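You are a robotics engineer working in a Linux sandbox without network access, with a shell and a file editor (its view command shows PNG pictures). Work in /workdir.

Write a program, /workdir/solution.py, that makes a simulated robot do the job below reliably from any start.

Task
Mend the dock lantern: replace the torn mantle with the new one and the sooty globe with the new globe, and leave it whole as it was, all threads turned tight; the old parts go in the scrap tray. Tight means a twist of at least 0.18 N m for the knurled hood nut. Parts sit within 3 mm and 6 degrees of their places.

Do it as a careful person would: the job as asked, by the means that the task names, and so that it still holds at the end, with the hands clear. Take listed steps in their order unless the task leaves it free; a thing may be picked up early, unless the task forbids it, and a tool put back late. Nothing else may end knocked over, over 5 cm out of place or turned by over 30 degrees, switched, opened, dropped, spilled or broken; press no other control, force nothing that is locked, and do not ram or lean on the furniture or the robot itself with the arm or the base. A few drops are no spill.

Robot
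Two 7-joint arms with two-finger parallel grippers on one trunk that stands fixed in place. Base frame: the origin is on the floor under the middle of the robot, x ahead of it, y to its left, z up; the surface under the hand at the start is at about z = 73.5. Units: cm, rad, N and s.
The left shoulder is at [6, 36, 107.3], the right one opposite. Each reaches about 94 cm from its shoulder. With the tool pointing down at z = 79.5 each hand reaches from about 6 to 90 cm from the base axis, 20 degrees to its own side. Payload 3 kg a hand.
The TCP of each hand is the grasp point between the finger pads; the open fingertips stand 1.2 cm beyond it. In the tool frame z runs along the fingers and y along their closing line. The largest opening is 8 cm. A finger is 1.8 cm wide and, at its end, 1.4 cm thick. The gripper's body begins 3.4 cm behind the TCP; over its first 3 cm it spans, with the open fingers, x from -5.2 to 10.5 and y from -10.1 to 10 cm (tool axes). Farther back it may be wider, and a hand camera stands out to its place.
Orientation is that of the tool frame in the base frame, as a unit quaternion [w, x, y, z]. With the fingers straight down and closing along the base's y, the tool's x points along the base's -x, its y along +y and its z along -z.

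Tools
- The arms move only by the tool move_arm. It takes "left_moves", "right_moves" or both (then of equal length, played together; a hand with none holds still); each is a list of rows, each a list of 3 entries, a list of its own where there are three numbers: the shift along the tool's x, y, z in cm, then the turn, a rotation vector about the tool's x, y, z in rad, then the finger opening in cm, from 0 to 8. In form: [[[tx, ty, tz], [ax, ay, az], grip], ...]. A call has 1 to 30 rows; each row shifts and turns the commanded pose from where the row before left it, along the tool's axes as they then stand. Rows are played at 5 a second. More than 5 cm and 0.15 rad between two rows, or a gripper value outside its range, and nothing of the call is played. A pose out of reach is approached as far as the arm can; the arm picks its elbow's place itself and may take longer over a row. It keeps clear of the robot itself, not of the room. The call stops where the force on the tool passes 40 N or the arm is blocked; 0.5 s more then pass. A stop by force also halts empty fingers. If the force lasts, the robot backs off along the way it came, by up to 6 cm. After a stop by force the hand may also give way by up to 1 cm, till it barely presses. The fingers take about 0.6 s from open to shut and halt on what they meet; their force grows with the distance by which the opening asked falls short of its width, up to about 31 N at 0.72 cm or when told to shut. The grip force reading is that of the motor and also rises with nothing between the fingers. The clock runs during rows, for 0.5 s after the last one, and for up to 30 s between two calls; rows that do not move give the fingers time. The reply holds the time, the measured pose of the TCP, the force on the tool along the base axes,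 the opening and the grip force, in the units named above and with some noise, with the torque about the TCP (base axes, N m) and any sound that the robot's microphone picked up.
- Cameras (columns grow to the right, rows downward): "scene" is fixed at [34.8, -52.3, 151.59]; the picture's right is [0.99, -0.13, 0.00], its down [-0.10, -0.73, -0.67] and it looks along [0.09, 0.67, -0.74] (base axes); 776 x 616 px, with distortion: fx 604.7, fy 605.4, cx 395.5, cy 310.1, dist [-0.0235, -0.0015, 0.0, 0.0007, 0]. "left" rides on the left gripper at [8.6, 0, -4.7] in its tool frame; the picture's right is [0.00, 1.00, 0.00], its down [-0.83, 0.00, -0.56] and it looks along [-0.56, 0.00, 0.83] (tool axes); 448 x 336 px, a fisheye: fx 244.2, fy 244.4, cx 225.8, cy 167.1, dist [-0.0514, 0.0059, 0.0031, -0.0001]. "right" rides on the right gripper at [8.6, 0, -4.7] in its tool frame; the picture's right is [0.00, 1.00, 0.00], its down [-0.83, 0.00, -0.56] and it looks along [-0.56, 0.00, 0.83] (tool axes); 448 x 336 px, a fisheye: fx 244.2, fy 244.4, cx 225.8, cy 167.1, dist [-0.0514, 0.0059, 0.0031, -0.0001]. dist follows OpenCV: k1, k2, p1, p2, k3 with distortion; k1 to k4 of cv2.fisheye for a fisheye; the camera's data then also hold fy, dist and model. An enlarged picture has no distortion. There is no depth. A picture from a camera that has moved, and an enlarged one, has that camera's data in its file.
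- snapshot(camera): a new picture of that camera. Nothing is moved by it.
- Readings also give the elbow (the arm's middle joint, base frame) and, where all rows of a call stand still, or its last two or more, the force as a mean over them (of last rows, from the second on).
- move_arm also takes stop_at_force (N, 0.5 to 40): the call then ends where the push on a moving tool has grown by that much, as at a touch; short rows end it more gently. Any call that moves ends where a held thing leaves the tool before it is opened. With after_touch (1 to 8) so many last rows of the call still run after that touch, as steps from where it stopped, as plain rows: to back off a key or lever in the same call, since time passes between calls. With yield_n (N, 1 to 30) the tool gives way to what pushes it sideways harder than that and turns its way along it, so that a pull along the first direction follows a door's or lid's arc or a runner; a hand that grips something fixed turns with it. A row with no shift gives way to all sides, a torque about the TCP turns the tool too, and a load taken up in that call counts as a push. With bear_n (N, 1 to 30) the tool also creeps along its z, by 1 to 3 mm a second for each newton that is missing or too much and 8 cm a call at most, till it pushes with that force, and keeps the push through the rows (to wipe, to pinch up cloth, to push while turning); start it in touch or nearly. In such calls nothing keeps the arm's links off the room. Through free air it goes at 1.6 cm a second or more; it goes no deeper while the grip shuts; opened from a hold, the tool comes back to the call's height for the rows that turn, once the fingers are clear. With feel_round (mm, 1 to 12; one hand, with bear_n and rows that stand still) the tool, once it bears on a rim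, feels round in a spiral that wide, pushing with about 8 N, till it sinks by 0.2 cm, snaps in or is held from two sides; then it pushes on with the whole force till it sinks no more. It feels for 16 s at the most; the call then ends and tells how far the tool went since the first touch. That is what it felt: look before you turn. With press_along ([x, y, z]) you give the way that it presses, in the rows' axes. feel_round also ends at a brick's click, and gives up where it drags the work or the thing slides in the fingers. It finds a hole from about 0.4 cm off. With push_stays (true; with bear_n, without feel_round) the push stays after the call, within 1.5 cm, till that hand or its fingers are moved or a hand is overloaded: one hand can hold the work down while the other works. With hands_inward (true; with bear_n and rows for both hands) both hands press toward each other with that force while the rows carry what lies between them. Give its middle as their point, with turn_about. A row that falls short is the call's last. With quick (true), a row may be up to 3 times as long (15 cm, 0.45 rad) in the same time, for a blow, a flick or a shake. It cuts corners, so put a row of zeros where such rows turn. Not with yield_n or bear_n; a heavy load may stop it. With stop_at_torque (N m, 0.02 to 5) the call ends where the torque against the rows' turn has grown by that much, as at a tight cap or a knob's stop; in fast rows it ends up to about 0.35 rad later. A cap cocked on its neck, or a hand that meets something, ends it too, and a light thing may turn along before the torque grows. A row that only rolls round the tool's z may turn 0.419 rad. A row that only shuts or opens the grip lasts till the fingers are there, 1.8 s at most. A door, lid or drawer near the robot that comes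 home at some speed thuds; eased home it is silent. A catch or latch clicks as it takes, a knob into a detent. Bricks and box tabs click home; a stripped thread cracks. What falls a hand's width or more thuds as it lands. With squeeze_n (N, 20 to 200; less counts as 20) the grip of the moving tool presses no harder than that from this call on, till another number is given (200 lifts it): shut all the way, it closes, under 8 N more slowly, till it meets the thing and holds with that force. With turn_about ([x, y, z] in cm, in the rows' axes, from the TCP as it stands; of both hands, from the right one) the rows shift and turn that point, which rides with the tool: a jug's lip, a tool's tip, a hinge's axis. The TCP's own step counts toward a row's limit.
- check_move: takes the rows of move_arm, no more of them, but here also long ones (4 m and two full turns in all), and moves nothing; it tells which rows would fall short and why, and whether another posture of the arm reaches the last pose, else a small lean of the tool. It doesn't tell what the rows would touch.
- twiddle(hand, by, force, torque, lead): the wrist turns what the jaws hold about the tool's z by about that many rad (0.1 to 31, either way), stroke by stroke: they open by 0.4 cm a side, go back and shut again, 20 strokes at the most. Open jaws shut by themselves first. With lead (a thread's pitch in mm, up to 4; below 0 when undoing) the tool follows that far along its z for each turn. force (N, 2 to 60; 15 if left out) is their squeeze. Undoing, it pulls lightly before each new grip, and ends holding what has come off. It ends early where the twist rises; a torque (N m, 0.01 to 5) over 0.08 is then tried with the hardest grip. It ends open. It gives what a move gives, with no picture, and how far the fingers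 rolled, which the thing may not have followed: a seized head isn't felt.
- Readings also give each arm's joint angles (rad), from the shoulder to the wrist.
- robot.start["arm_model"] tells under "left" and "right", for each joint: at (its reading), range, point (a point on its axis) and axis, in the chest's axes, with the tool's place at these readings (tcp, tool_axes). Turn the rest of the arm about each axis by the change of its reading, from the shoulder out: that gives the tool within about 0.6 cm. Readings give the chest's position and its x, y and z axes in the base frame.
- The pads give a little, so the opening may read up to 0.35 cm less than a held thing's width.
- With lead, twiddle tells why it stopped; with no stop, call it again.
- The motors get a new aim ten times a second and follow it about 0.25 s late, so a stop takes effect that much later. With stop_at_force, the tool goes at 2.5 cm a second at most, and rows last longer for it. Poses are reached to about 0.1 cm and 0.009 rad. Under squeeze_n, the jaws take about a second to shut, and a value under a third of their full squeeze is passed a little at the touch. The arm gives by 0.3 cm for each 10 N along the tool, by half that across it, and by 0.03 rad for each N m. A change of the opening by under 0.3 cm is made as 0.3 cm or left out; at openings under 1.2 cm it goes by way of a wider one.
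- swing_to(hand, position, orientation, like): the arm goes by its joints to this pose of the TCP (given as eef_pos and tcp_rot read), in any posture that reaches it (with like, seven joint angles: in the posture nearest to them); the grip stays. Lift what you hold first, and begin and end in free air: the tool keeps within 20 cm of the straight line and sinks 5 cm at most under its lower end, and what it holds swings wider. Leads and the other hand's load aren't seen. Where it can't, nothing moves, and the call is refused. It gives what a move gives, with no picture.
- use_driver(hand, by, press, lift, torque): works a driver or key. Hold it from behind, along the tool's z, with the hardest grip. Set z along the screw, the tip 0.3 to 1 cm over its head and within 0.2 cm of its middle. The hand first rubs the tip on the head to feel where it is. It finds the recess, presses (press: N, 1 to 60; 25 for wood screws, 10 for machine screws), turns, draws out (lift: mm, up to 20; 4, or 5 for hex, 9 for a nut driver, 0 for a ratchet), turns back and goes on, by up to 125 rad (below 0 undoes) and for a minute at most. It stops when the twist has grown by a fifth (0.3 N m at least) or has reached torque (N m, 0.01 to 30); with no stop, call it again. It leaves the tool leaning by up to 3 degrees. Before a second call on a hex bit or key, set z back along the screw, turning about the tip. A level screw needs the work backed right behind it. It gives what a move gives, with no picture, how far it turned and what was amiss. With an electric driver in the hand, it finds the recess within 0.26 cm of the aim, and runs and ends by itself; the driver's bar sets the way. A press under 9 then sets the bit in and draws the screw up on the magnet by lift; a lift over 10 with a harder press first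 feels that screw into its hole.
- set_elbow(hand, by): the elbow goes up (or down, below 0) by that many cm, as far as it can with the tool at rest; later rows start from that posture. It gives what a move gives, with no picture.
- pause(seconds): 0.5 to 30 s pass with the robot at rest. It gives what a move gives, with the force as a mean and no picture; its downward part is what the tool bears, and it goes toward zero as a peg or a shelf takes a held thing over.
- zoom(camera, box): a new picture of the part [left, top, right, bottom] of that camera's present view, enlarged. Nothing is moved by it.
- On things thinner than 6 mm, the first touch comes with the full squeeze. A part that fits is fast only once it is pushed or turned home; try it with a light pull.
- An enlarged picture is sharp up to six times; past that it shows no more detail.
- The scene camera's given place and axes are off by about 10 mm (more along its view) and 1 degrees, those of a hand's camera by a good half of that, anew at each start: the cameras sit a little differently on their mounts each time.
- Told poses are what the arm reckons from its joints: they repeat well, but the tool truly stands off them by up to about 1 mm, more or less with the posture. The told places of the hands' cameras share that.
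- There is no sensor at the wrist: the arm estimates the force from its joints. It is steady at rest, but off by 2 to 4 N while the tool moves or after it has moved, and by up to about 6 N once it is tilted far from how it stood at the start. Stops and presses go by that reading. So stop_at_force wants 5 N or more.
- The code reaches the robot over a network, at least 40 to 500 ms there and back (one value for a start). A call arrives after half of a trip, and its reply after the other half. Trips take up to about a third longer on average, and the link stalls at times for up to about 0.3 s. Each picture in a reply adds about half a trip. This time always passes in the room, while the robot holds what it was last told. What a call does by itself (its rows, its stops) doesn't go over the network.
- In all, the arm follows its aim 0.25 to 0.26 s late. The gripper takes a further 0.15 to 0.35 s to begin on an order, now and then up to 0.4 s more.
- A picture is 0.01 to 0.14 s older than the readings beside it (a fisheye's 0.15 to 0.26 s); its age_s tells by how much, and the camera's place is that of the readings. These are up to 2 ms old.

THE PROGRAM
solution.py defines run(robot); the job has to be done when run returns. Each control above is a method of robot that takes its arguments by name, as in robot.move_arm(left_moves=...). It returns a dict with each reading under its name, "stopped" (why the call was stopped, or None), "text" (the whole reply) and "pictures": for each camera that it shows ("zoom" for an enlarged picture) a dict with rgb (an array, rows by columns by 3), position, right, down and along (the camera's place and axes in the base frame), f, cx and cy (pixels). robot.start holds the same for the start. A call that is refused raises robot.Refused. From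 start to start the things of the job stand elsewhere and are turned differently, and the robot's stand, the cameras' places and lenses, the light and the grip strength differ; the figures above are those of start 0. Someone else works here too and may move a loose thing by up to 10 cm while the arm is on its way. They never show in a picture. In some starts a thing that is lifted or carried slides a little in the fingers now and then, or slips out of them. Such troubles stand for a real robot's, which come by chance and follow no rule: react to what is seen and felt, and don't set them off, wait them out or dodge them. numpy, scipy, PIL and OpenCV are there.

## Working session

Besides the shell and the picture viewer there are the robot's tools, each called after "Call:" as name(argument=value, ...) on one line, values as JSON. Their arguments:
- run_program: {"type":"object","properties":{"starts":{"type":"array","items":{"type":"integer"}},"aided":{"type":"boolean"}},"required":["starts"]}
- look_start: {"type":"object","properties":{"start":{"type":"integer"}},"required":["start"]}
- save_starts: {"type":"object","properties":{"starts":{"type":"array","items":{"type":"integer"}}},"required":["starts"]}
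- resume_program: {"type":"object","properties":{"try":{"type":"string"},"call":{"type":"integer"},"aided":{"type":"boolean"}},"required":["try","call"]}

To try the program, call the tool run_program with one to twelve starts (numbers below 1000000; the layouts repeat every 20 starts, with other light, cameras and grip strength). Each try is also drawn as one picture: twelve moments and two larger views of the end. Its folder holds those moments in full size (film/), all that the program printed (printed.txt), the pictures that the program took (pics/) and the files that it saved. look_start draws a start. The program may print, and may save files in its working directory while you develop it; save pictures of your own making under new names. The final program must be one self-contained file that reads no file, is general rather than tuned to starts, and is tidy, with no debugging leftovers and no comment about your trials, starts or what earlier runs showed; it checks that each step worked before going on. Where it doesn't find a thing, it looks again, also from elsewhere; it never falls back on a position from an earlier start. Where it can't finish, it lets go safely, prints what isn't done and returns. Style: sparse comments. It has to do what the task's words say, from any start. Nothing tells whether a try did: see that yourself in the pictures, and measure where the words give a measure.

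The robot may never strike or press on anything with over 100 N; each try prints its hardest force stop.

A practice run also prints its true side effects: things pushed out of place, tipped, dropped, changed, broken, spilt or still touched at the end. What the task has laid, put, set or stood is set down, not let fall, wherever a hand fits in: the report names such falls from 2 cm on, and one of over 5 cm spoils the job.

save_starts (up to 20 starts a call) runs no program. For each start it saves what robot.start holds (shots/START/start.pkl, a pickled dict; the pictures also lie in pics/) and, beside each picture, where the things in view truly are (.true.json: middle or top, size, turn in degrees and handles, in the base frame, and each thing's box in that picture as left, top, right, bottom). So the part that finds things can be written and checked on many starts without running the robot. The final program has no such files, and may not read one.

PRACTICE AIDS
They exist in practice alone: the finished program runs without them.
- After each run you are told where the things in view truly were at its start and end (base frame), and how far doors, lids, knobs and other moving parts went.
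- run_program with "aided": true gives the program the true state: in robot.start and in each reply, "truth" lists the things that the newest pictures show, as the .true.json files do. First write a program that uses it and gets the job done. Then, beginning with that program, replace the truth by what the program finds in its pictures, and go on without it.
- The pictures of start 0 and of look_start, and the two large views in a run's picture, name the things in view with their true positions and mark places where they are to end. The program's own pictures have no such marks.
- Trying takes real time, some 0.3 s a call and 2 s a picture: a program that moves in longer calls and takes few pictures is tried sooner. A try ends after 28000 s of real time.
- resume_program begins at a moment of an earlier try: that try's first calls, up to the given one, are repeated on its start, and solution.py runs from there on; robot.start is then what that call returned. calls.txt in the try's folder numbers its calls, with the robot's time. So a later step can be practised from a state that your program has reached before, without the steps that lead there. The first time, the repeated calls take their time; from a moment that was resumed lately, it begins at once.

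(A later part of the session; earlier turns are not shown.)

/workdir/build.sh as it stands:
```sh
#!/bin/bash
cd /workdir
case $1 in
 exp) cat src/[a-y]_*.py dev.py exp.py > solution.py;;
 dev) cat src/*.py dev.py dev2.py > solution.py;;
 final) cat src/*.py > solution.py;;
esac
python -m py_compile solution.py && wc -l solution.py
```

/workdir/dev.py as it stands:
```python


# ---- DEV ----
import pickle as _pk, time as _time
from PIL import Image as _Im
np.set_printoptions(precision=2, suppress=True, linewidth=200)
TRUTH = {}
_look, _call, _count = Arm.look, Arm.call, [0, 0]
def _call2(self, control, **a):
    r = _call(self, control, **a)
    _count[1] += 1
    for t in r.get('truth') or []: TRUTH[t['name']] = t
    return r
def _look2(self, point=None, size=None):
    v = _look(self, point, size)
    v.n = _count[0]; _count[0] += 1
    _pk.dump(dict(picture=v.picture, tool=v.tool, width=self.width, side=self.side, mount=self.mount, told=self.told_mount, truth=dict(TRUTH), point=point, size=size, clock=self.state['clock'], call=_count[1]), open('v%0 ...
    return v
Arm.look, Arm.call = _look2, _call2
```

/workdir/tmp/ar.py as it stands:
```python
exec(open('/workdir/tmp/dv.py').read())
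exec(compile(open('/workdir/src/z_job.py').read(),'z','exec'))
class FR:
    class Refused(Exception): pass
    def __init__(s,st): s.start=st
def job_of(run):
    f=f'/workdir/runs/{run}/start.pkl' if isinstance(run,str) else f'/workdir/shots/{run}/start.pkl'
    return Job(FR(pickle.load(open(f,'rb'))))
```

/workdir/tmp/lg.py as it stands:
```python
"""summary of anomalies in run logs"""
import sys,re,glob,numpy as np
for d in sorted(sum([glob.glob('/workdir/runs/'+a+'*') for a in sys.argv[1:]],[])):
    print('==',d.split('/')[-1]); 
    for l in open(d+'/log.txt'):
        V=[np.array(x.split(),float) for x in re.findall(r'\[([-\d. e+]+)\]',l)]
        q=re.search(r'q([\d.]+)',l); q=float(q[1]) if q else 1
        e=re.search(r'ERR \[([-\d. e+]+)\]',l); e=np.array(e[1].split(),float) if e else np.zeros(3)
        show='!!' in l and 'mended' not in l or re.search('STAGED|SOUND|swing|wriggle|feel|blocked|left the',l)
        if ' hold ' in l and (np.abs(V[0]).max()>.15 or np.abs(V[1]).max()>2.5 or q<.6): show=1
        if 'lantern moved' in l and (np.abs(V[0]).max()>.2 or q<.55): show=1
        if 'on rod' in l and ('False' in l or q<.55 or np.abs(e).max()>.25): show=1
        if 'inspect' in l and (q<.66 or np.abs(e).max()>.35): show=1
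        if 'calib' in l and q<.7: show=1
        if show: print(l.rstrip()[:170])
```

```bash
cd /workdir && export OMP_NUM_THREADS=1 OPENBLAS_NUM_THREADS=1; timeout 570 python tmp/sim.py 0 1 | cut -c1-330 | grep -v "s: OK"; awk 'length>120' src/*.py; ./build.sh dev
```

```text
8/0 9s: SHORT 21.5 burner head q [-2.46 -0.48  2.86  2.44  1.12 -0.51  2.08] | SHORT 34.0 burner head q [-2.86 -0.39  2.86  0.76  2.86 -0.58 -0.45] | swing burner head | OK
15/0 9s: set new mantle at 4 | OK
0/1 9s: DROP sooty globe 90 at [50.13  8.64] | DROP new mantle 0 at [60.96 41.3 ] | OK
1/1 15s: DROP torn mantle 0 at [ 53.79 -10.78] | DROP hood nut 90 at [ 85.71 -15.54] | set hood nut at 90 | set hood nut at 8 | OK
2/1 12s: DROP torn mantle 99 at [37.55 15.56] | set torn mantle at 103 | DROP hood nut 180 at [69.78 -8.16] | set hood nut at 180 | GAP -2.2 hood nut at [ 68.54 -13.83  75.06] | set hood nut at 104 | set hood nut at 20 | OK
3/1 8s: DROP torn mantle 0 at [63.09  0.85] | DROP hood nut 0 at [ 63.88 -15.61] | OK
4/1 7s: DROP torn mantle 99 at [58.32  8.07] | !! there is no room to take the torn mantle. | !! Stopped, as the torn mantle could not be moved. Not done: scrapping th
5/1 11s: DROP sooty globe 90 at [31.22 19.8 ] | DROP hood nut 90 at [43.14 -5.35] | set hood nut at 90 | set hood nut at 20 | OK
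6/1 9s: DROP sooty globe 0 at [41.75 -6.08] | DROP torn mantle 0 at [39.99 10.23] | OK
7/1 9s: DROP burner head 58 at [ 46.46 -13.65] | set burner head at 58 | set burner head at 16 | DROP hood nut 0 at [ 59.04 -15.51] | OK
8/1 12s: DROP sooty globe 90 at [67.67 15.42] | DROP torn mantle 0 at [67.91 12.85] | SHORT 21.5 burner head q [-2.46 -0.48  2.86  2.44  1.12 -0.51  2.08] | SHORT 34.0 burner head q [-2.86 -0.39  2.86  0.76  2.86 -0.58 -0.45] | swing burner head | OK
9/1 8s: DROP new globe 0 at [41.75 45.32] | DROP hood nut 0 at [ 49.11 -17.72] | OK
10/1 13s: DROP torn mantle 0 at [ 36.9  -13.94] | DROP hood nut 90 at [ 61.83 -26.46] | set hood nut at 90 | set hood nut at 20 | OK
11/1 9s: DROP burner head 90 at [50.16 -6.16] | set burner head at 90 | set burner head at 23 | DROP hood nut 0 at [63.87 -8.38] | OK
12/1 9s: DROP hood nut 0 at [ 81.56 -17.96] | OK
13/1 12s: DROP torn mantle 0 at [ 35.27 -15.66] | SHORT 19.6 torn mantle q [-1.77 -0.88  1.56  1.51 -2.77 -0.58  1.26] | SHORT 0.4 torn mantle q [-1.77 -0.94  1.49  1.53 -2.61 -0.58  1.14] | SHORT 36.7 torn mantle q [-2.42 -0.65  1.69  0.63 -2.27 -0.58  1.06] | swing torn mantle | DROP hood nut 180 at [ 72.46 -33.89] | set hood 
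14/1 6s: DROP sooty globe 90 at [30.39  8.82] | !! there is no room to take the sooty globe. | !! Stopped, as the sooty globe could not be moved. Not done: scrapping th
15/1 8s: DROP new mantle 0 at [46.81 24.03] | DROP burner head 0 at [56.03 -1.32] | OK
16/1 11s: DROP torn mantle 0 at [55.52 -3.53] | DROP burner head 90 at [56.71 -3.32] | set burner head at 90 | set burner head at 81 | set burner head at 67 | set burner head at 16 | OK
17/1 11s: DROP torn mantle 0 at [38.68 10.73] | DROP burner head 58 at [55.56  1.53] | set burner head at 58 | OK
18/1 11s: DROP new mantle 0 at [58.2  52.61] | DROP new globe 90 at [80.66 50.28] | OK
19/1 8s: DROP hood nut 0 at [ 78.68 -28.67] | OK
1564 solution.py
```

Call:
run_program(starts=[131,133,134,136,137,138])

```text
start 131: the program ran to its end; ended at 899 s after 464 calls; force stops 0; side effects: none; picture: runs/029_start131/film.png
truly, at the start (base frame, cm): dock lantern middle [42.5, 9.5, 84.7], turned -72.0 degrees; new mantle middle [48.3, 35.2, 77.2], turned 119.0 degrees; new globe middle [47.4, 47.7, 78.2], turned 3.0 degrees; lantern hood middle [42.5, 9.5, 92.5], turned -72.0 degrees; knurled hood nut middle [42.5, 9.5, 95.7], turned -72.0 degrees; sooty globe middle [42.5, 9.5, 87.2], turned -72.0 degrees; dock scrap top [42.1, -12.9, 73.9], turned -69.0 degrees; scrap tray middle [42.1, -12.9, 75.0], turned -69.0 degrees; lantern spares board middle [46.7, 38.4, 74.9], turned -122.0 degrees
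truly, at the end (base frame, cm): dock lantern middle [42.5, 9.6, 84.7], turned -70.0 degrees; new mantle middle [42.4, 9.6, 86.0], turned 122.0 degrees; new globe middle [42.5, 9.6, 87.2], turned -5.0 degrees; lantern hood middle [42.5, 9.6, 92.5], turned -110.0 degrees; knurled hood nut middle [42.5, 9.6, 95.7], turned 21.0 degrees; torn mantle middle [40.2, -8.4, 76.7], turned 107.0 degrees; sooty globe middle [43.5, -16.8, 77.9], turned -33.0 degrees; dock scrap top [42.1, -12.9, 73.9], turned -69.0 degrees; lantern spares board middle [46.7, 38.4, 74.9], turned -122.0 degrees
899 The lantern is mended.

start 133: the program ran to its end; ended at 897 s after 534 calls; force stops 0; side effects: none; picture: runs/029_start133/film.png
truly, at the start (base frame, cm): dock lantern middle [41.7, -10.2, 84.7], turned -92.0 degrees; new mantle middle [50.5, 16.8, 77.2], turned -118.0 degrees; new globe middle [44.4, 29.6, 78.2], turned 34.0 degrees; lantern hood middle [41.7, -10.2, 92.5], turned -92.0 degrees; knurled hood nut middle [41.7, -10.2, 95.7], turned -92.0 degrees; sooty globe middle [41.7, -10.2, 87.2], turned -92.0 degrees; dock scrap top [53.9, -33.1, 73.9], turned -89.0 degrees; scrap tray middle [53.9, -33.1, 75.0], turned -89.0 degrees
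truly, at the end (base frame, cm): dock lantern middle [41.7, -10.0, 84.7], turned -95.0 degrees; new mantle middle [41.7, -10.0, 86.0], turned -121.0 degrees; new globe middle [41.8, -10.1, 87.2], turned 60.0 degrees; lantern hood middle [41.7, -10.0, 92.5], turned -165.0 degrees; knurled hood nut middle [41.7, -10.0, 95.7], turned 98.0 degrees; torn mantle middle [54.2, -28.9, 76.7], turned -122.0 degrees; sooty globe middle [54.1, -37.4, 77.9], turned -53.0 degrees; dock scrap top [53.9, -33.1, 73.9], turned -89.0 degrees; scrap tray middle [53.9, -33.1, 75.0], turned -89.0 degrees
582 Trying again, as the hood nut did not come up in the fingers.
628 Trying again, as the right arm was stopped: stopped in row 3 (right hand): the held thing left the tool; the commanded pose is now the measured one.
897 The lantern is mended.

start 134: the program ran to its end; ended at 844 s after 495 calls; force stops 0; side effects: none; picture: runs/029_start134/film.png
truly, at the start (base frame, cm): dock lantern middle [37.0, -5.7, 84.7], turned -71.0 degrees; new mantle middle [48.3, 24.5, 77.2], turned 156.0 degrees; new globe middle [38.9, 23.5, 78.4], turned -55.0 degrees; lantern hood middle [37.1, -5.8, 92.5], turned -71.0 degrees; knurled hood nut middle [37.1, -5.8, 95.7], turned -71.0 degrees; sooty globe middle [37.1, -5.8, 87.2], turned -71.0 degrees; dock scrap top [44.1, -31.5, 73.9], turned -80.0 degrees; lantern leaflet middle [70.3, 1.8, 86.8], turned -88.0 degrees; scrap tray middle [44.1, -31.5, 75.0], turned -80.0 degrees; lantern spares board middle [42.3, 20.1, 74.9], turned -92.0 degrees
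truly, at the end (base frame, cm): dock lantern middle [37.1, -5.7, 84.7], turned -72.0 degrees; new mantle middle [37.1, -5.8, 86.0], turned 135.0 degrees; new globe middle [37.1, -5.8, 87.2], turned -46.0 degrees; lantern hood middle [37.1, -5.7, 92.5], turned 29.0 degrees; knurled hood nut middle [37.1, -5.7, 95.7], turned -126.0 degrees; torn mantle middle [43.6, -27.6, 76.7], turned -41.0 degrees; sooty globe middle [44.6, -35.8, 77.9], turned -132.0 degrees; dock scrap top [44.1, -31.5, 73.9], turned -80.0 degrees; scrap tray middle [44.1, -31.5, 75.0], turned -80.0 degrees
844 The lantern is mended.

start 136: the program ran to its end; ended at 1044 s after 600 calls; force stops 0; side effects: none; picture: runs/029_start136/film.png
truly, at the start (base frame, cm): dock lantern middle [46.8, -0.9, 84.7], turned -87.0 degrees; new mantle middle [55.9, 23.3, 77.2], turned 96.0 degrees; new globe middle [50.9, 36.4, 78.4], turned -52.0 degrees; lantern hood middle [46.8, -1.0, 92.5], turned -87.0 degrees; knurled hood nut middle [46.8, -1.0, 95.7], turned -87.0 degrees; sooty globe middle [46.8, -1.0, 87.2], turned -87.0 degrees; dock scrap top [56.3, -25.4, 73.9], turned -57.0 degrees; lantern spares board middle [53.1, 26.9, 74.9], turned -90.0 degrees; scrap tray middle [56.3, -25.4, 75.0], turned -57.0 degrees
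truly, at the end (base frame, cm): dock lantern middle [46.8, -0.9, 84.7], turned -75.0 degrees; new mantle middle [46.8, -1.0, 86.0], turned 87.0 degrees; new globe middle [46.8, -0.9, 87.2], turned -90.0 degrees; lantern hood middle [46.8, -0.9, 92.5], turned -84.0 degrees; knurled hood nut middle [46.8, -1.0, 95.7], turned -117.0 degrees; torn mantle middle [53.7, -21.8, 76.7], turned 74.0 degrees; sooty globe middle [58.4, -29.0, 77.9], turned -107.0 degrees; dock scrap top [56.3, -25.4, 73.9], turned -57.0 degrees
1044 The lantern is mended.

start 137: the program ran to its end; ended at 972 s after 521 calls; force stops 0; side effects: none; picture: runs/029_start137/film.png
truly, at the start (base frame, cm): dock lantern middle [44.6, 3.7, 84.7], turned -81.0 degrees; new mantle middle [58.6, 20.0, 77.2], turned 101.0 degrees; new globe middle [58.3, 32.8, 78.2], turned 54.0 degrees; lantern hood middle [44.6, 3.7, 92.5], turned -81.0 degrees; knurled hood nut middle [44.6, 3.7, 95.7], turned -81.0 degrees; sooty globe middle [44.6, 3.7, 87.2], turned -81.0 degrees; dock scrap top [53.3, -27.3, 73.9], turned -57.0 degrees; lantern spares board middle [61.1, 22.0, 74.9], turned -88.0 degrees; scrap tray middle [53.3, -27.3, 75.0], turned -57.0 degrees
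truly, at the end (base frame, cm): dock lantern middle [44.7, 3.9, 84.7], turned -81.0 degrees; new mantle middle [44.6, 3.9, 86.0], turned 83.0 degrees; new globe middle [44.6, 3.9, 87.2], turned 36.0 degrees; lantern hood middle [44.6, 3.9, 92.5], turned -41.0 degrees; knurled hood nut middle [44.7, 3.9, 95.7], turned -9.0 degrees; torn mantle middle [50.4, -23.7, 76.7], turned 50.0 degrees; sooty globe middle [55.3, -30.7, 77.9], turned -132.0 degrees; dock scrap top [53.3, -27.3, 73.9], turned -57.0 degrees
461 Trying again, as the hand met something over the new mantle.
713 Trying again, as the hood nut did not come up in the fingers.
971 The lantern is mended.

start 138: the program ran to its end; ended at 837 s after 461 calls; force stops 0; side effects: none; picture: runs/029_start138/film.png
truly, at the start (base frame, cm): dock lantern middle [51.9, 17.9, 84.7], turned -87.0 degrees; new mantle middle [56.2, 43.4, 77.2], turned 105.0 degrees; new globe middle [68.8, 44.4, 78.4], turned 158.0 degrees; lantern hood middle [51.9, 17.8, 92.5], turned -87.0 degrees; knurled hood nut middle [51.9, 17.8, 95.7], turned -87.0 degrees; sooty globe middle [51.9, 17.8, 87.2], turned -87.0 degrees; dock scrap top [62.8, -20.4, 73.9], turned -84.0 degrees; scrap tray middle [62.8, -20.4, 75.0], turned -84.0 degrees; lantern spares board middle [61.6, 42.5, 74.9], turned -114.0 degrees
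truly, at the end (base frame, cm): dock lantern middle [52.0, 18.0, 84.7], turned -86.0 degrees; new mantle middle [52.0, 17.9, 86.0], turned 70.0 degrees; new globe middle [52.0, 17.9, 87.2], turned 97.0 degrees; lantern hood middle [52.0, 18.0, 92.5], turned -85.0 degrees; knurled hood nut middle [52.0, 17.9, 95.7], turned 51.0 degrees; torn mantle middle [62.3, -15.9, 76.7], turned -167.0 degrees; sooty globe middle [63.2, -24.5, 77.9], turned -149.0 degrees; dock scrap top [62.8, -20.4, 73.9], turned -84.0 degrees
301 Trying again, as the right arm was stopped: stopped in row 15 (right hand): the held thing left the tool; the commanded pose is now the measured one.
837 The lantern is mended.
```

```bash
cd /workdir; python tmp/lg.py 029; for r in runs/029_*; do echo == $r; grep twist $r/log.txt | tail -6 | cut -c1-150; done
```

```text
== 029_start131
 343.4 #152 v28   hold burner head w 2.91 d [ 0.07  0.01 -0.33] [-0.03  0.25  0.  ] q0.91  0.2
== 029_start133
 581.8 #346 v67     touch [ 72.74 -30.2   77.38] [-0.1, 1.3, -0.2] ): the held thing left the tool; the comma
 581.8 #346 v67 !! Trying again, as the hood nut did not come up in the fingers.
 628.0 #370 v72    SOUND heard: thud
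 628.0 #370 v72     move_arm  [ 72.68 -30.17  86.03]  stopped in row 3 (right hand): the held thing left the tool; the commanded pose is now the measured one
 628.0 #370 v72 !! Trying again, as the right arm was stopped: stopped in row 3 (right hand): the held thing left the tool; the commanded pose is now the measured one.
 692.1 #406 v79     move_arm wriggle [ 41.65 -10.21  96.98]  None
== 029_start134
 442.6 #240 v46     move_arm wriggle [37.14 -5.82 93.96]  None
== 029_start136
== 029_start137
 375.8 #180 v31   hold sooty globe w 0.43 d [-0.07 -0.08 -0.49] [-0.03 -0.91 -0.  ] q0.69  0.9
 461.4 #225 v42     touch [58.69 19.91 85.14] [-0.8, 1.4, 2.2] : the arm was blocked; the commanded pose
 461.4 #225 v42 !! Trying again, as the hand met something over the new mantle.
 519.8 #256 v47     move_arm wriggle [44.77  3.56 89.51]  None
 637.3 #331 v59     move_arm wriggle [44.64  3.76 91.41]  None
 713.1 #380 v68     touch [ 65.04 -13.19  78.81] [-0.3, -0.7, -0.1] ): the held thing left the tool; the comma
 713.1 #380 v68 !! Trying again, as the hood nut did not come up in the fingers.
 778.3 #411 v75     move_arm wriggle [44.6   3.71 96.58]  None
== 029_start138
 301.4 #151 v29    SOUND heard: thud
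 301.4 #151 v29     move_arm  [ 84.49 -18.46  96.93]  stopped in row 15 (right hand): the held thing left the tool; the commanded pose is now the measured one
 301.4 #151 v29 !! Trying again, as the right arm was stopped: stopped in row 15 (right hand): the held thing left the tool; the commanded pose is now the measured one.
 644.5 #350 v72     move_arm wriggle [51.91 17.86 96.97]  None
== runs/029_start131
 857.1 #439 v70    twist 0.10 0.00 True [42.52  9.62 96.22] [-1.4, 0.1, 1.4] [0.05, 0.03, 0.03] 43.9 
 861.3 #441 v70    twist 0.05 0.49 False [42.71  9.64 96.19] [-0.3, -3.4, 11.9] [-0.12, -0.06, 0.16] 44.7 
 870.5 #448 v70    twist 0.10 0.01 True [42.65  9.66 96.21] [-2.5, 0.3, 1.6] [-0.2, -0.09, -0.2] 44.1 
 874.7 #450 v70    twist 0.05 0.49 False [42.79  9.62 96.19] [0.7, -2.2, 11.8] [-0.16, -0.02, 0.13] 44.1 
 882.6 #456 v70    twist 0.10 0.01 True [42.64  9.67 96.23] [-1.0, 0.6, 1.2] [-0.11, -0.01, -0.2] 43.8 
 886.7 #458 v70    twist 0.05 0.49 False [42.78  9.62 96.21] [0.2, -2.3, 10.8] [-0.16, -0.1, 0.07] 43.9 
== runs/029_start133
 862.1 #511 v79    twist 0.10 0.05 True [ 41.86 -10.12  96.25] [1.2, -0.2, 0.8] [-0.19, -0.03, 0.11] 38.3 
 865.9 #513 v79    twist 0.05 0.49 False [ 41.86 -10.05  96.07] [-0.8, -0.7, 9.7] [-0.07, -0.16, 0.6] 39.3 
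 872.9 #519 v79    twist 0.10 0.00 True [ 41.75 -10.06  96.23] [0.6, 0.2, -0.2] [0.07, -0.16, 0.08] 39.4 
 876.7 #521 v79    twist 0.05 0.49 False [ 41.87 -10.08  96.14] [0.8, -4.8, 10.7] [-0.15, -0.04, 0.29] 39.0 
 882.5 #526 v79    twist 0.10 0.01 True [ 41.76 -10.05  96.23] [1.0, 0.1, 0.4] [0.06, -0.22, 0.13] 38.8 
 886.3 #528 v79    twist 0.05 0.49 False [ 41.86 -10.06  96.09] [1.1, -3.5, 10.2] [-0.19, 0.1, 0.53] 38.6 
== runs/029_start134
 806.2 #470 v70    twist 0.10 0.04 True [37.14 -5.71 96.2 ] [0.5, 1.6, 1.1] [-0.18, 0.02, -0.15] 32.0 
 810.0 #472 v70    twist 0.05 0.49 False [37.2  -5.71 95.99] [2.2, -4.8, 12.2] [-0.11, 0.18, 0.36] 32.0 
 818.2 #479 v70    twist 0.10 0.04 True [37.09 -5.72 96.2 ] [1.7, 1.5, 0.0] [-0.11, 0.13, 0.06] 32.2 
 822.3 #481 v70    twist 0.05 0.49 False [37.18 -5.69 95.93] [-1.8, -3.8, 12.6] [-0.31, -0.06, 0.34] 32.4 
 829.3 #487 v70    twist 0.10 0.05 True [37.08 -5.71 96.19] [-0.7, 2.0, 0.2] [-0.19, 0.03, 0.05] 32.4 
 833.1 #489 v70    twist 0.05 0.49 False [37.18 -5.7  95.94] [1.1, -3.7, 10.4] [-0.3, 0.23, 0.28] 31.3 
== runs/029_start136
1001.6 #573 v70    twist 0.10 0.14 True [47.   -0.89 96.21] [-0.2, -0.3, -0.6] [0.0, -0.22, -0.05] 38.3 
1005.6 #575 v70    twist 0.05 0.50 False [47.13 -0.97 96.01] [0.3, -5.3, 10.6] [0.0, -0.11, 0.24] 38.6 
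1014.7 #582 v70    twist 0.10 0.14 True [46.96 -0.93 96.22] [-0.3, 0.8, 1.0] [-0.24, -0.17, -0.06] 38.0 
1018.7 #584 v70    twist 0.05 0.49 False [47.12 -1.01 96.04] [0.7, -4.1, 11.2] [-0.26, -0.1, 0.21] 37.9 
1028.6 #592 v70    twist 0.10 0.13 True [47.03 -0.91 96.23] [0.3, 0.7, 0.8] [-0.21, -0.06, -0.09] 37.9 
1032.6 #594 v70    twist 0.05 0.50 False [47.12 -1.01 96.06] [0.8, -3.7, 11.9] [-0.26, -0.03, 0.08] 38.0 
== runs/029_start137
 932.1 #497 v75    twist 0.10 0.04 True [44.67  3.88 96.21] [0.1, -2.8, -0.2] [-0.03, -0.16, 0.18] 32.4 
 936.2 #499 v75    twist 0.05 0.49 False [44.87  3.87 95.92] [1.6, -5.5, 11.6] [-0.2, -0.05, 0.62] 32.1 
 944.4 #505 v75    twist 0.10 0.13 True [44.71  3.86 96.2 ] [-0.7, 0.1, -1.3] [0.1, -0.22, 0.11] 31.6 
 948.4 #507 v75    twist 0.05 0.49 False [44.85  3.85 95.85] [-1.1, -5.6, 10.0] [0.15, -0.22, 0.49] 31.8 
 955.9 #513 v75    twist 0.10 0.05 True [44.67  3.87 96.19] [0.4, -3.2, -0.4] [0.28, -0.04, 0.19] 32.0 
 959.9 #515 v75    twist 0.05 0.49 False [44.82  3.86 95.91] [-0.8, -6.3, 10.1] [0.11, -0.03, 0.5] 32.2 
== runs/029_start138
 797.3 #436 v72    twist 0.10 0.01 True [52.02 17.97 96.12] [1.3, -1.6, -0.4] [0.22, 0.21, 0.11] 40.3 
 801.3 #438 v72    twist 0.05 0.49 False [52.14 17.97 95.89] [1.6, -5.3, 10.9] [-0.02, 0.27, 0.7] 40.8 
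 808.9 #444 v72    twist 0.10 0.01 True [52.01 17.95 96.24] [0.4, -1.2, -0.5] [0.15, 0.02, 0.07] 39.7 
 812.9 #446 v72    twist 0.05 0.49 False [52.15 17.99 96.06] [1.9, -4.3, 10.6] [-0.01, 0.19, 0.4] 39.5 
 821.5 #453 v72    twist 0.10 0.01 True [52.   17.95 96.23] [0.8, 2.2, -0.1] [0.07, 0.12, 0.2] 40.4 
 825.5 #455 v72    twist 0.05 0.49 False [52.12 17.97 96.09] [1.4, -4.2, 9.4] [0.13, 0.03, 0.56] 40.0 
```

View /workdir/runs/029_start137/film.png

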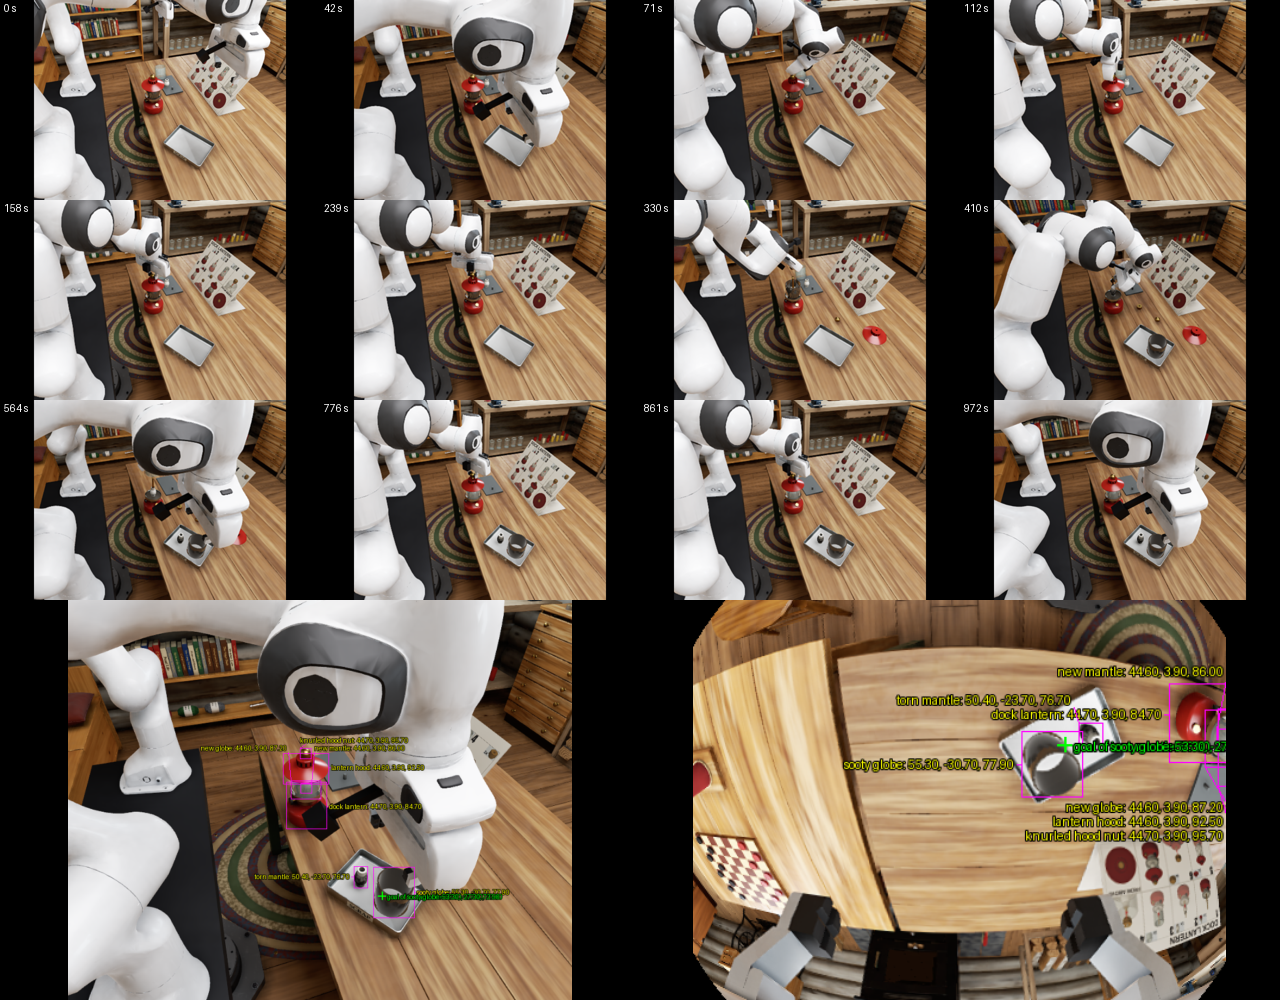

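```bash
cd /workdir && for r in 131 136; do echo == $r; grep -E "twist|twiddle" runs/029_start$r/log.txt | cut -c1-130; done; grep -B8 -A8 "was blocked" runs/029_start137/log.txt | cut -c1-200; grep -n "^ *2[12][0-9]\b" runs/029_start137/calls.txt | cut -c1-260 | tail -12
```

```text
== 131
  92.8 #47 v18    twist -0.42 4.18 False [42.51  9.5  96.19] [-4.6, -3.4, 11.8] [-0.03, -0.05, -0.03] 44.2 
 107.2 #55 v18    twist -0.42 4.18 False [42.53  9.48 96.39] [-4.2, -1.3, 11.7] [0.02, -0.02, -0.03] 44.0 
 117.2 #59 v18    twist -0.42 4.18 False [42.51  9.49 96.35] [-3.0, -4.0, 12.0] [-0.07, -0.01, -0.12] 43.9 
 130.6 #66 v18    twist -0.42 4.18 False [42.54  9.49 96.46] [-2.8, -3.7, 12.5] [0.05, 0.01, 0.01] 44.1 
 141.7 #71 v18    twist -0.42 4.17 False [42.55  9.5  96.55] [-1.7, -1.8, 13.0] [-0.01, 0.07, -0.15] 43.6 
 155.3 #78 v18    twist -0.42 4.18 False [42.53  9.52 96.71] [-4.5, -3.6, 13.6] [-0.01, 0.07, -0.08] 43.8 
 167.4 #84 v18    twist -0.42 4.18 False [42.56  9.5  96.75] [-3.8, -2.6, 11.3] [-0.15, 0.03, -0.01] 43.5 
 179.4 #90 v18    twist -0.42 4.18 False [42.51  9.5  96.8 ] [-3.9, -3.4, 10.6] [0.09, -0.07, -0.05] 43.7 
 235.1 #94 v18     twiddle  [42.49  9.53 97.51] -11.345 it has come off its thread and is still held
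 727.7 #373 v70    twist 0.42 4.18 False [42.6   9.5  96.85] [-2.5, -1.1, 10.8] [0.14, 0.02, -0.03] 43.9 
 742.0 #381 v70    twist 0.42 4.18 False [42.47  9.63 96.78] [-6.4, -4.4, 10.4] [0.01, 0.03, -0.08] 43.5 
 753.9 #386 v70    twist 0.42 4.17 False [42.48  9.6  96.7 ] [-6.7, -3.9, 12.7] [-0.29, -0.14, -0.06] 43.7 
 767.9 #393 v70    twist 0.42 4.18 False [42.5   9.6  96.61] [-5.7, -1.9, 11.4] [-0.25, -0.03, 0.08] 43.9 
 780.9 #398 v70    twist 0.42 4.18 False [42.51  9.64 96.53] [-7.0, -2.5, 11.5] [-0.04, 0.06, -0.12] 43.7 
 793.6 #404 v70    twist 0.42 4.19 False [42.53  9.63 96.47] [-4.6, -0.1, 13.0] [-0.3, 0.1, -0.06] 44.2 
 804.7 #409 v70    twist 0.42 4.18 False [42.57  9.6  96.38] [-5.8, -1.1, 13.0] [-0.18, 0.05, 0.06] 43.6 
 817.0 #415 v70    twist 0.42 4.18 False [42.56  9.61 96.3 ] [-4.6, -0.5, 9.8] [-0.25, -0.05, -0.07] 43.7 
 834.3 #423 v70    twist 0.42 4.18 False [42.59  9.62 96.21] [-3.8, -2.8, 12.6] [-0.22, 0.07, -0.05] 43.9 
 846.8 #431 v70    twist 0.42 0.44 True [42.56  9.61 96.17] [-4.8, -1.6, 0.3] [-0.06, -0.14, 0.08] 43.7 
 857.1 #439 v70    twist 0.10 0.00 True [42.52  9.62 96.22] [-1.4, 0.1, 1.4] [0.05, 0.03, 0.03] 43.9 
 861.3 #441 v70    twist 0.05 0.49 False [42.71  9.64 96.19] [-0.3, -3.4, 11.9] [-0.12, -0.06, 0.16] 44.7 
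 870.5 #448 v70    twist 0.10 0.01 True [42.65  9.66 96.21] [-2.5, 0.3, 1.6] [-0.2, -0.09, -0.2] 44.1 
 874.7 #450 v70    twist 0.05 0.49 False [42.79  9.62 96.19] [0.7, -2.2, 11.8] [-0.16, -0.02, 0.13] 44.1 
 882.6 #456 v70    twist 0.10 0.01 True [42.64  9.67 96.23] [-1.0, 0.6, 1.2] [-0.11, -0.01, -0.2] 43.8 
 886.7 #458 v70    twist 0.05 0.49 False [42.78  9.62 96.21] [0.2, -2.3, 10.8] [-0.16, -0.1, 0.07] 43.9 
== 136
  89.9 #47 v18    twist -0.42 4.18 False [46.86 -0.94 96.2 ] [-4.3, -2.7, 10.1] [-0.19, -0.12, -0.07] 38.1 
 104.5 #55 v18    twist -0.42 4.18 False [46.92 -0.94 96.36] [-1.1, -4.3, 12.9] [-0.21, -0.2, -0.09] 38.4 
 117.7 #62 v18    twist -0.42 4.18 False [46.89 -0.95 96.4 ] [-0.4, -0.7, 12.5] [-0.19, -0.3, -0.25] 38.0 
 132.1 #70 v18    twist -0.42 4.18 False [46.94 -0.91 96.43] [-2.1, -5.9, 12.8] [0.05, -0.21, -0.02] 37.7 
 145.1 #77 v18    twist -0.42 4.18 False [46.9  -0.91 96.55] [-0.2, -1.2, 8.3] [-0.03, -0.1, -0.1] 37.9 
 159.1 #85 v18    twist -0.42 4.18 False [46.92 -0.89 96.57] [-3.5, -2.6, 12.6] [0.03, -0.21, -0.15] 38.4 
 171.9 #92 v18    twist -0.42 4.18 False [46.9  -0.93 96.81] [-6.7, -3.1, 13.1] [0.05, -0.23, -0.13] 38.8 
 184.9 #99 v18    twist -0.42 4.18 False [46.86 -0.93 96.87] [-1.8, -3.1, 11.1] [-0.05, -0.05, -0.03] 37.8 
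 230.6 #104 v18     twiddle  [46.9  -0.93 97.53] -9.599 it has come off its thread and is still held
 691.1 #374 v70    twist 0.42 4.18 False [46.89 -0.93 96.81] [0.4, -0.8, 10.0] [0.04, -0.15, 0.0] 38.2 
 706.9 #381 v70    twist 0.42 4.18 False [46.88 -0.9  96.83] [-4.7, -2.0, 12.7] [-0.2, -0.22, -0.03] 38.3 
 720.5 #387 v70    twist 0.42 4.18 False [46.92 -0.91 96.7 ] [-4.5, -2.4, 12.7] [-0.14, -0.08, -0.02] 38.3 
 733.2 #393 v70    twist 0.42 4.18 False [46.95 -0.95 96.64] [0.1, -1.4, 10.5] [-0.09, 0.03, -0.03] 38.1 
 743.8 #398 v70    twist 0.42 4.18 False [46.94 -0.92 96.52] [-0.9, -3.9, 11.8] [-0.18, -0.03, -0.09] 37.7 
 760.0 #406 v70    twist 0.42 4.18 False [46.98 -0.96 96.44] [-0.3, 1.8, 11.2] [-0.32, 0.21, -0.02] 37.8 
 770.8 #411 v70    twist 0.42 4.18 False [46.97 -0.95 96.39] [-4.0, 0.9, 11.7] [-0.31, -0.23, -0.13] 37.9 
 785.5 #418 v70    twist 0.42 3.37 True [47.   -0.93 96.33] [-1.5, 1.0, -1.4] [-0.07, -0.08, -0.01] 38.5 
 796.3 #424 v70    twist 0.10 0.99 False [46.89 -0.9  96.31] [-0.5, 0.7, 9.6] [-0.16, 0.09, 0.0] 38.1 
 809.4 #432 v70    twist 0.42 4.18 False [46.96 -0.93 96.01] [0.1, -2.8, 10.5] [0.04, -0.16, 0.05] 38.1 
 818.8 #438 v70    twist 0.42 0.17 True [46.89 -0.88 96.23] [1.2, -0.1, -0.9] [0.2, -0.18, -0.02] 38.3 
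 826.7 #444 v70    twist 0.10 0.19 True [47.03 -0.86 96.14] [-1.2, -0.4, 0.5] [-0.07, -0.29, -0.04] 38.5 
 833.8 #449 v70    twist 0.10 0.31 True [47.05 -0.86 96.21] [0.2, 0.1, 0.5] [-0.08, -0.05, -0.03] 37.7 
 843.4 #457 v70    twist 0.10 0.02 True [46.97 -0.88 96.23] [0.6, -1.7, 2.1] [0.15, 0.03, -0.29] 38.6 
 847.4 #459 v70    twist 0.05 0.49 False [47.03 -0.88 96.04] [-1.0, -2.8, 9.8] [-0.06, -0.11, 0.22] 38.0 
 856.5 #465 v70    twist 0.10 0.28 True [47.02 -0.88 96.02] [-0.3, 0.9, 0.6] [-0.07, 0.0, -0.03] 38.0 
 866.2 #472 v70    twist 0.10 0.31 True [47.01 -0.88 96.21] [0.0, 0.6, 2.4] [-0.07, -0.04, 0.14] 38.8 
 876.0 #480 v70    twist 0.10 0.07 True [47.01 -0.86 96.23] [0.2, 0.5, 1.8] [-0.06, -0.11, -0.18] 38.0 
 880.0 #482 v70    twist 0.05 0.49 False [47.12 -0.89 96.01] [-0.5, -4.1, 11.5] [-0.2, -0.17, 0.14] 38.2 
 888.5 #489 v70    twist 0.10 0.08 True [46.97 -0.87 96.21] [-0.6, -0.1, -0.2] [-0.05, -0.11, -0.16] 37.6 
 892.5 #491 v70    twist 0.05 0.49 False [47.03 -0.89 96.02] [0.8, -4.2, 10.0] [-0.26, 0.05, 0.28] 38.1 
 903.2 #499 v70    twist 0.10 0.27 True [46.97 -0.86 96.  ] [-0.5, 0.8, 1.1] [-0.17, -0.22, -0.13] 38.4 
 911.6 #505 v70    twist 0.10 0.30 True [47.03 -0.88 96.17] [-0.6, 0.3, 0.2] [-0.16, -0.05, -0.06] 37.7 
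 922.2 #513 v70    twist 0.10 0.27 True [47.04 -0.88 96.18] [-0.8, -0.2, -1.0] [-0.16, -0.14, -0.28] 38.4 
 931.9 #521 v70    twist 0.10 0.10 True [47.   -0.94 96.23] [-1.3, -3.5, 0.2] [0.2, -0.15, -0.11] 37.8 
 935.9 #523 v70    twist 0.05 0.49 False [47.11 -0.91 96.08] [-1.3, -5.8, 9.3] [-0.02, -0.2, 0.0] 37.9 
 946.4 #531 v70    twist 0.10 0.22 True [47.01 -0.87 96.2 ] [-1.1, -1.2, 1.0] [0.02, -0.19, 0.03] 37.5 
 953.2 #536 v70    twist 0.10 0.22 True [47.04 -0.88 96.21] [0.4, 1.0, -0.7] [-0.15, -0.1, -0.27] 37.4 
 963.1 #544 v70    twist 0.10 0.10 True [46.93 -0.92 96.21] [-3.1, -1.7, 0.4] [0.04, -0.17, -0.04] 38.4 
 967.1 #546 v70    twist 0.05 0.50 False [47.12 -0.98 96.08] [0.7, -4.2, 9.7] [0.03, -0.11, -0.04] 38.3 
 977.5 #554 v70    twist 0.10 0.16 True [47.03 -0.91 96.22] [1.2, 0.5, 2.5] [-0.16, 0.04, -0.35] 38.0 
 985.1 #560 v70    twist 0.10 0.17 True [47.02 -0.92 96.22] [0.9, 1.4, -0.8] [-0.1, 0.13, -0.12] 37.8 
 994.0 #567 v70    twist 0.10 0.16 True [46.99 -0.91 95.97] [-0.8, 0.8, 0.0] [-0.15, -0.19, 0.03] 37.7 
1001.6 #573 v70    twist 0.10 0.14 True [47.   -0.89 96.21] [-0.2, -0.3, -0.6] [0.0, -0.22, -0.05] 38.3 
1005.6 #575 v70    twist 0.05 0.50 False [47.13 -0.97 96.01] [0.3, -5.3, 10.6] [0.0, -0.11, 0.24] 38.6 
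1014.7 #582 v70    twist 0.10 0.14 True [46.96 -0.93 96.22] [-0.3, 0.8, 1.0] [-0.24, -0.17, -0.06] 38.0 
1018.7 #584 v70    twist 0.05 0.49 False [47.12 -1.01 96.04] [0.7, -4.1, 11.2] [-0.26, -0.1, 0.21] 37.9 
1028.6 #592 v70    twist 0.10 0.13 True [47.03 -0.91 96.23] [0.3, 0.7, 0.8] [-0.21, -0.06, -0.09] 37.9 
1032.6 #594 v70    twist 0.05 0.50 False [47.12 -1.01 96.06] [0.8, -3.7, 11.9] [-0.26, -0.03, 0.08] 38.0 
 427.5 #209 v38   tray [ 52.79 -27.24  73.5 ] tilt 0.0 q0.95
 435.9 #212 v39   hold torn mantle w 2.01 d [0.   0.   0.02] [0.03 0.01 0.  ] q0.81  0.0
 440.3 #214 v39     touch [ 50.38 -23.5   79.84] [1.3, 0.0, -1.3] d): the force on the tool changed by as mu
 441.6 #215 v39  let go torn mantle [ 50.45 -23.69  76.82] tilt 0.0 hd -60 lean 52 [ 0.42  0.44  0.11  2.37 -1.35  0.99 -0.4 ]
 445.3 #218 v40   inspect torn mantle [ 50.35 -23.7   76.73] tilt 0.0 q0.94
 448.2 #220 v41   tray [ 53.16 -27.29  73.5 ] tilt 0.0 q0.96
 453.1 #221 v41 MOVE new mantle fit_on
 457.9 #223 v42   inspect new mantle [58.64 20.07 77.23] tilt 0.0 q0.85
 461.4 #225 v42     touch [58.69 19.91 85.14] [-0.8, 1.4, 2.2] : the arm was blocked; the commanded pose 
 461.4 #225 v42 !! Trying again, as the hand met something over the new mantle.
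 476.2 #230 v43   inspect new mantle [58.61 20.08 77.22] tilt 0.0 q0.80
 481.2 #233 v44   inspect new mantle [58.64 20.08 77.23] tilt 0.0 q0.81
 494.3 #243 v44  closed new mantle 2.11 18.3 hd 140 lean 52 [ 0.37  0.95  0.03  1.35 -0.26  1.73 -0.22]
 497.4 #245 v45   hold new mantle w 2.11 d [0.02 0.01 0.04] [-0.45 -0.19 -0.  ] q0.83  0.5
 501.0 #247 v46   hold new mantle w 2.11 d [ 0.   -0.01 -0.  ] [-0.21 -0.02 -0.  ] q0.84  0.4
 501.0 #248 v47   lantern moved [-0.02  0.01 -0.  ] [0.71 0.71 0.81] q0.81
 517.1 #255 v47     touch [44.79  3.57 90.63] [-1.4, 1.5, 0.9] ): the force on the tool changed by as muc
218:218 445.5 s zoom
219:219 448.2 s move_arm
220:220 448.4 s snapshot
221:221 453.1 s move_arm
222:222 457.9 s move_arm
223:223 458.1 s zoom
224:224 460.0 s move_arm
225:225 461.4 s move_arm
226:226 462.3 s move_arm
227:227 469.0 s move_arm
228:228 472.6 s move_arm
229:229 476.2 s move_arm
```

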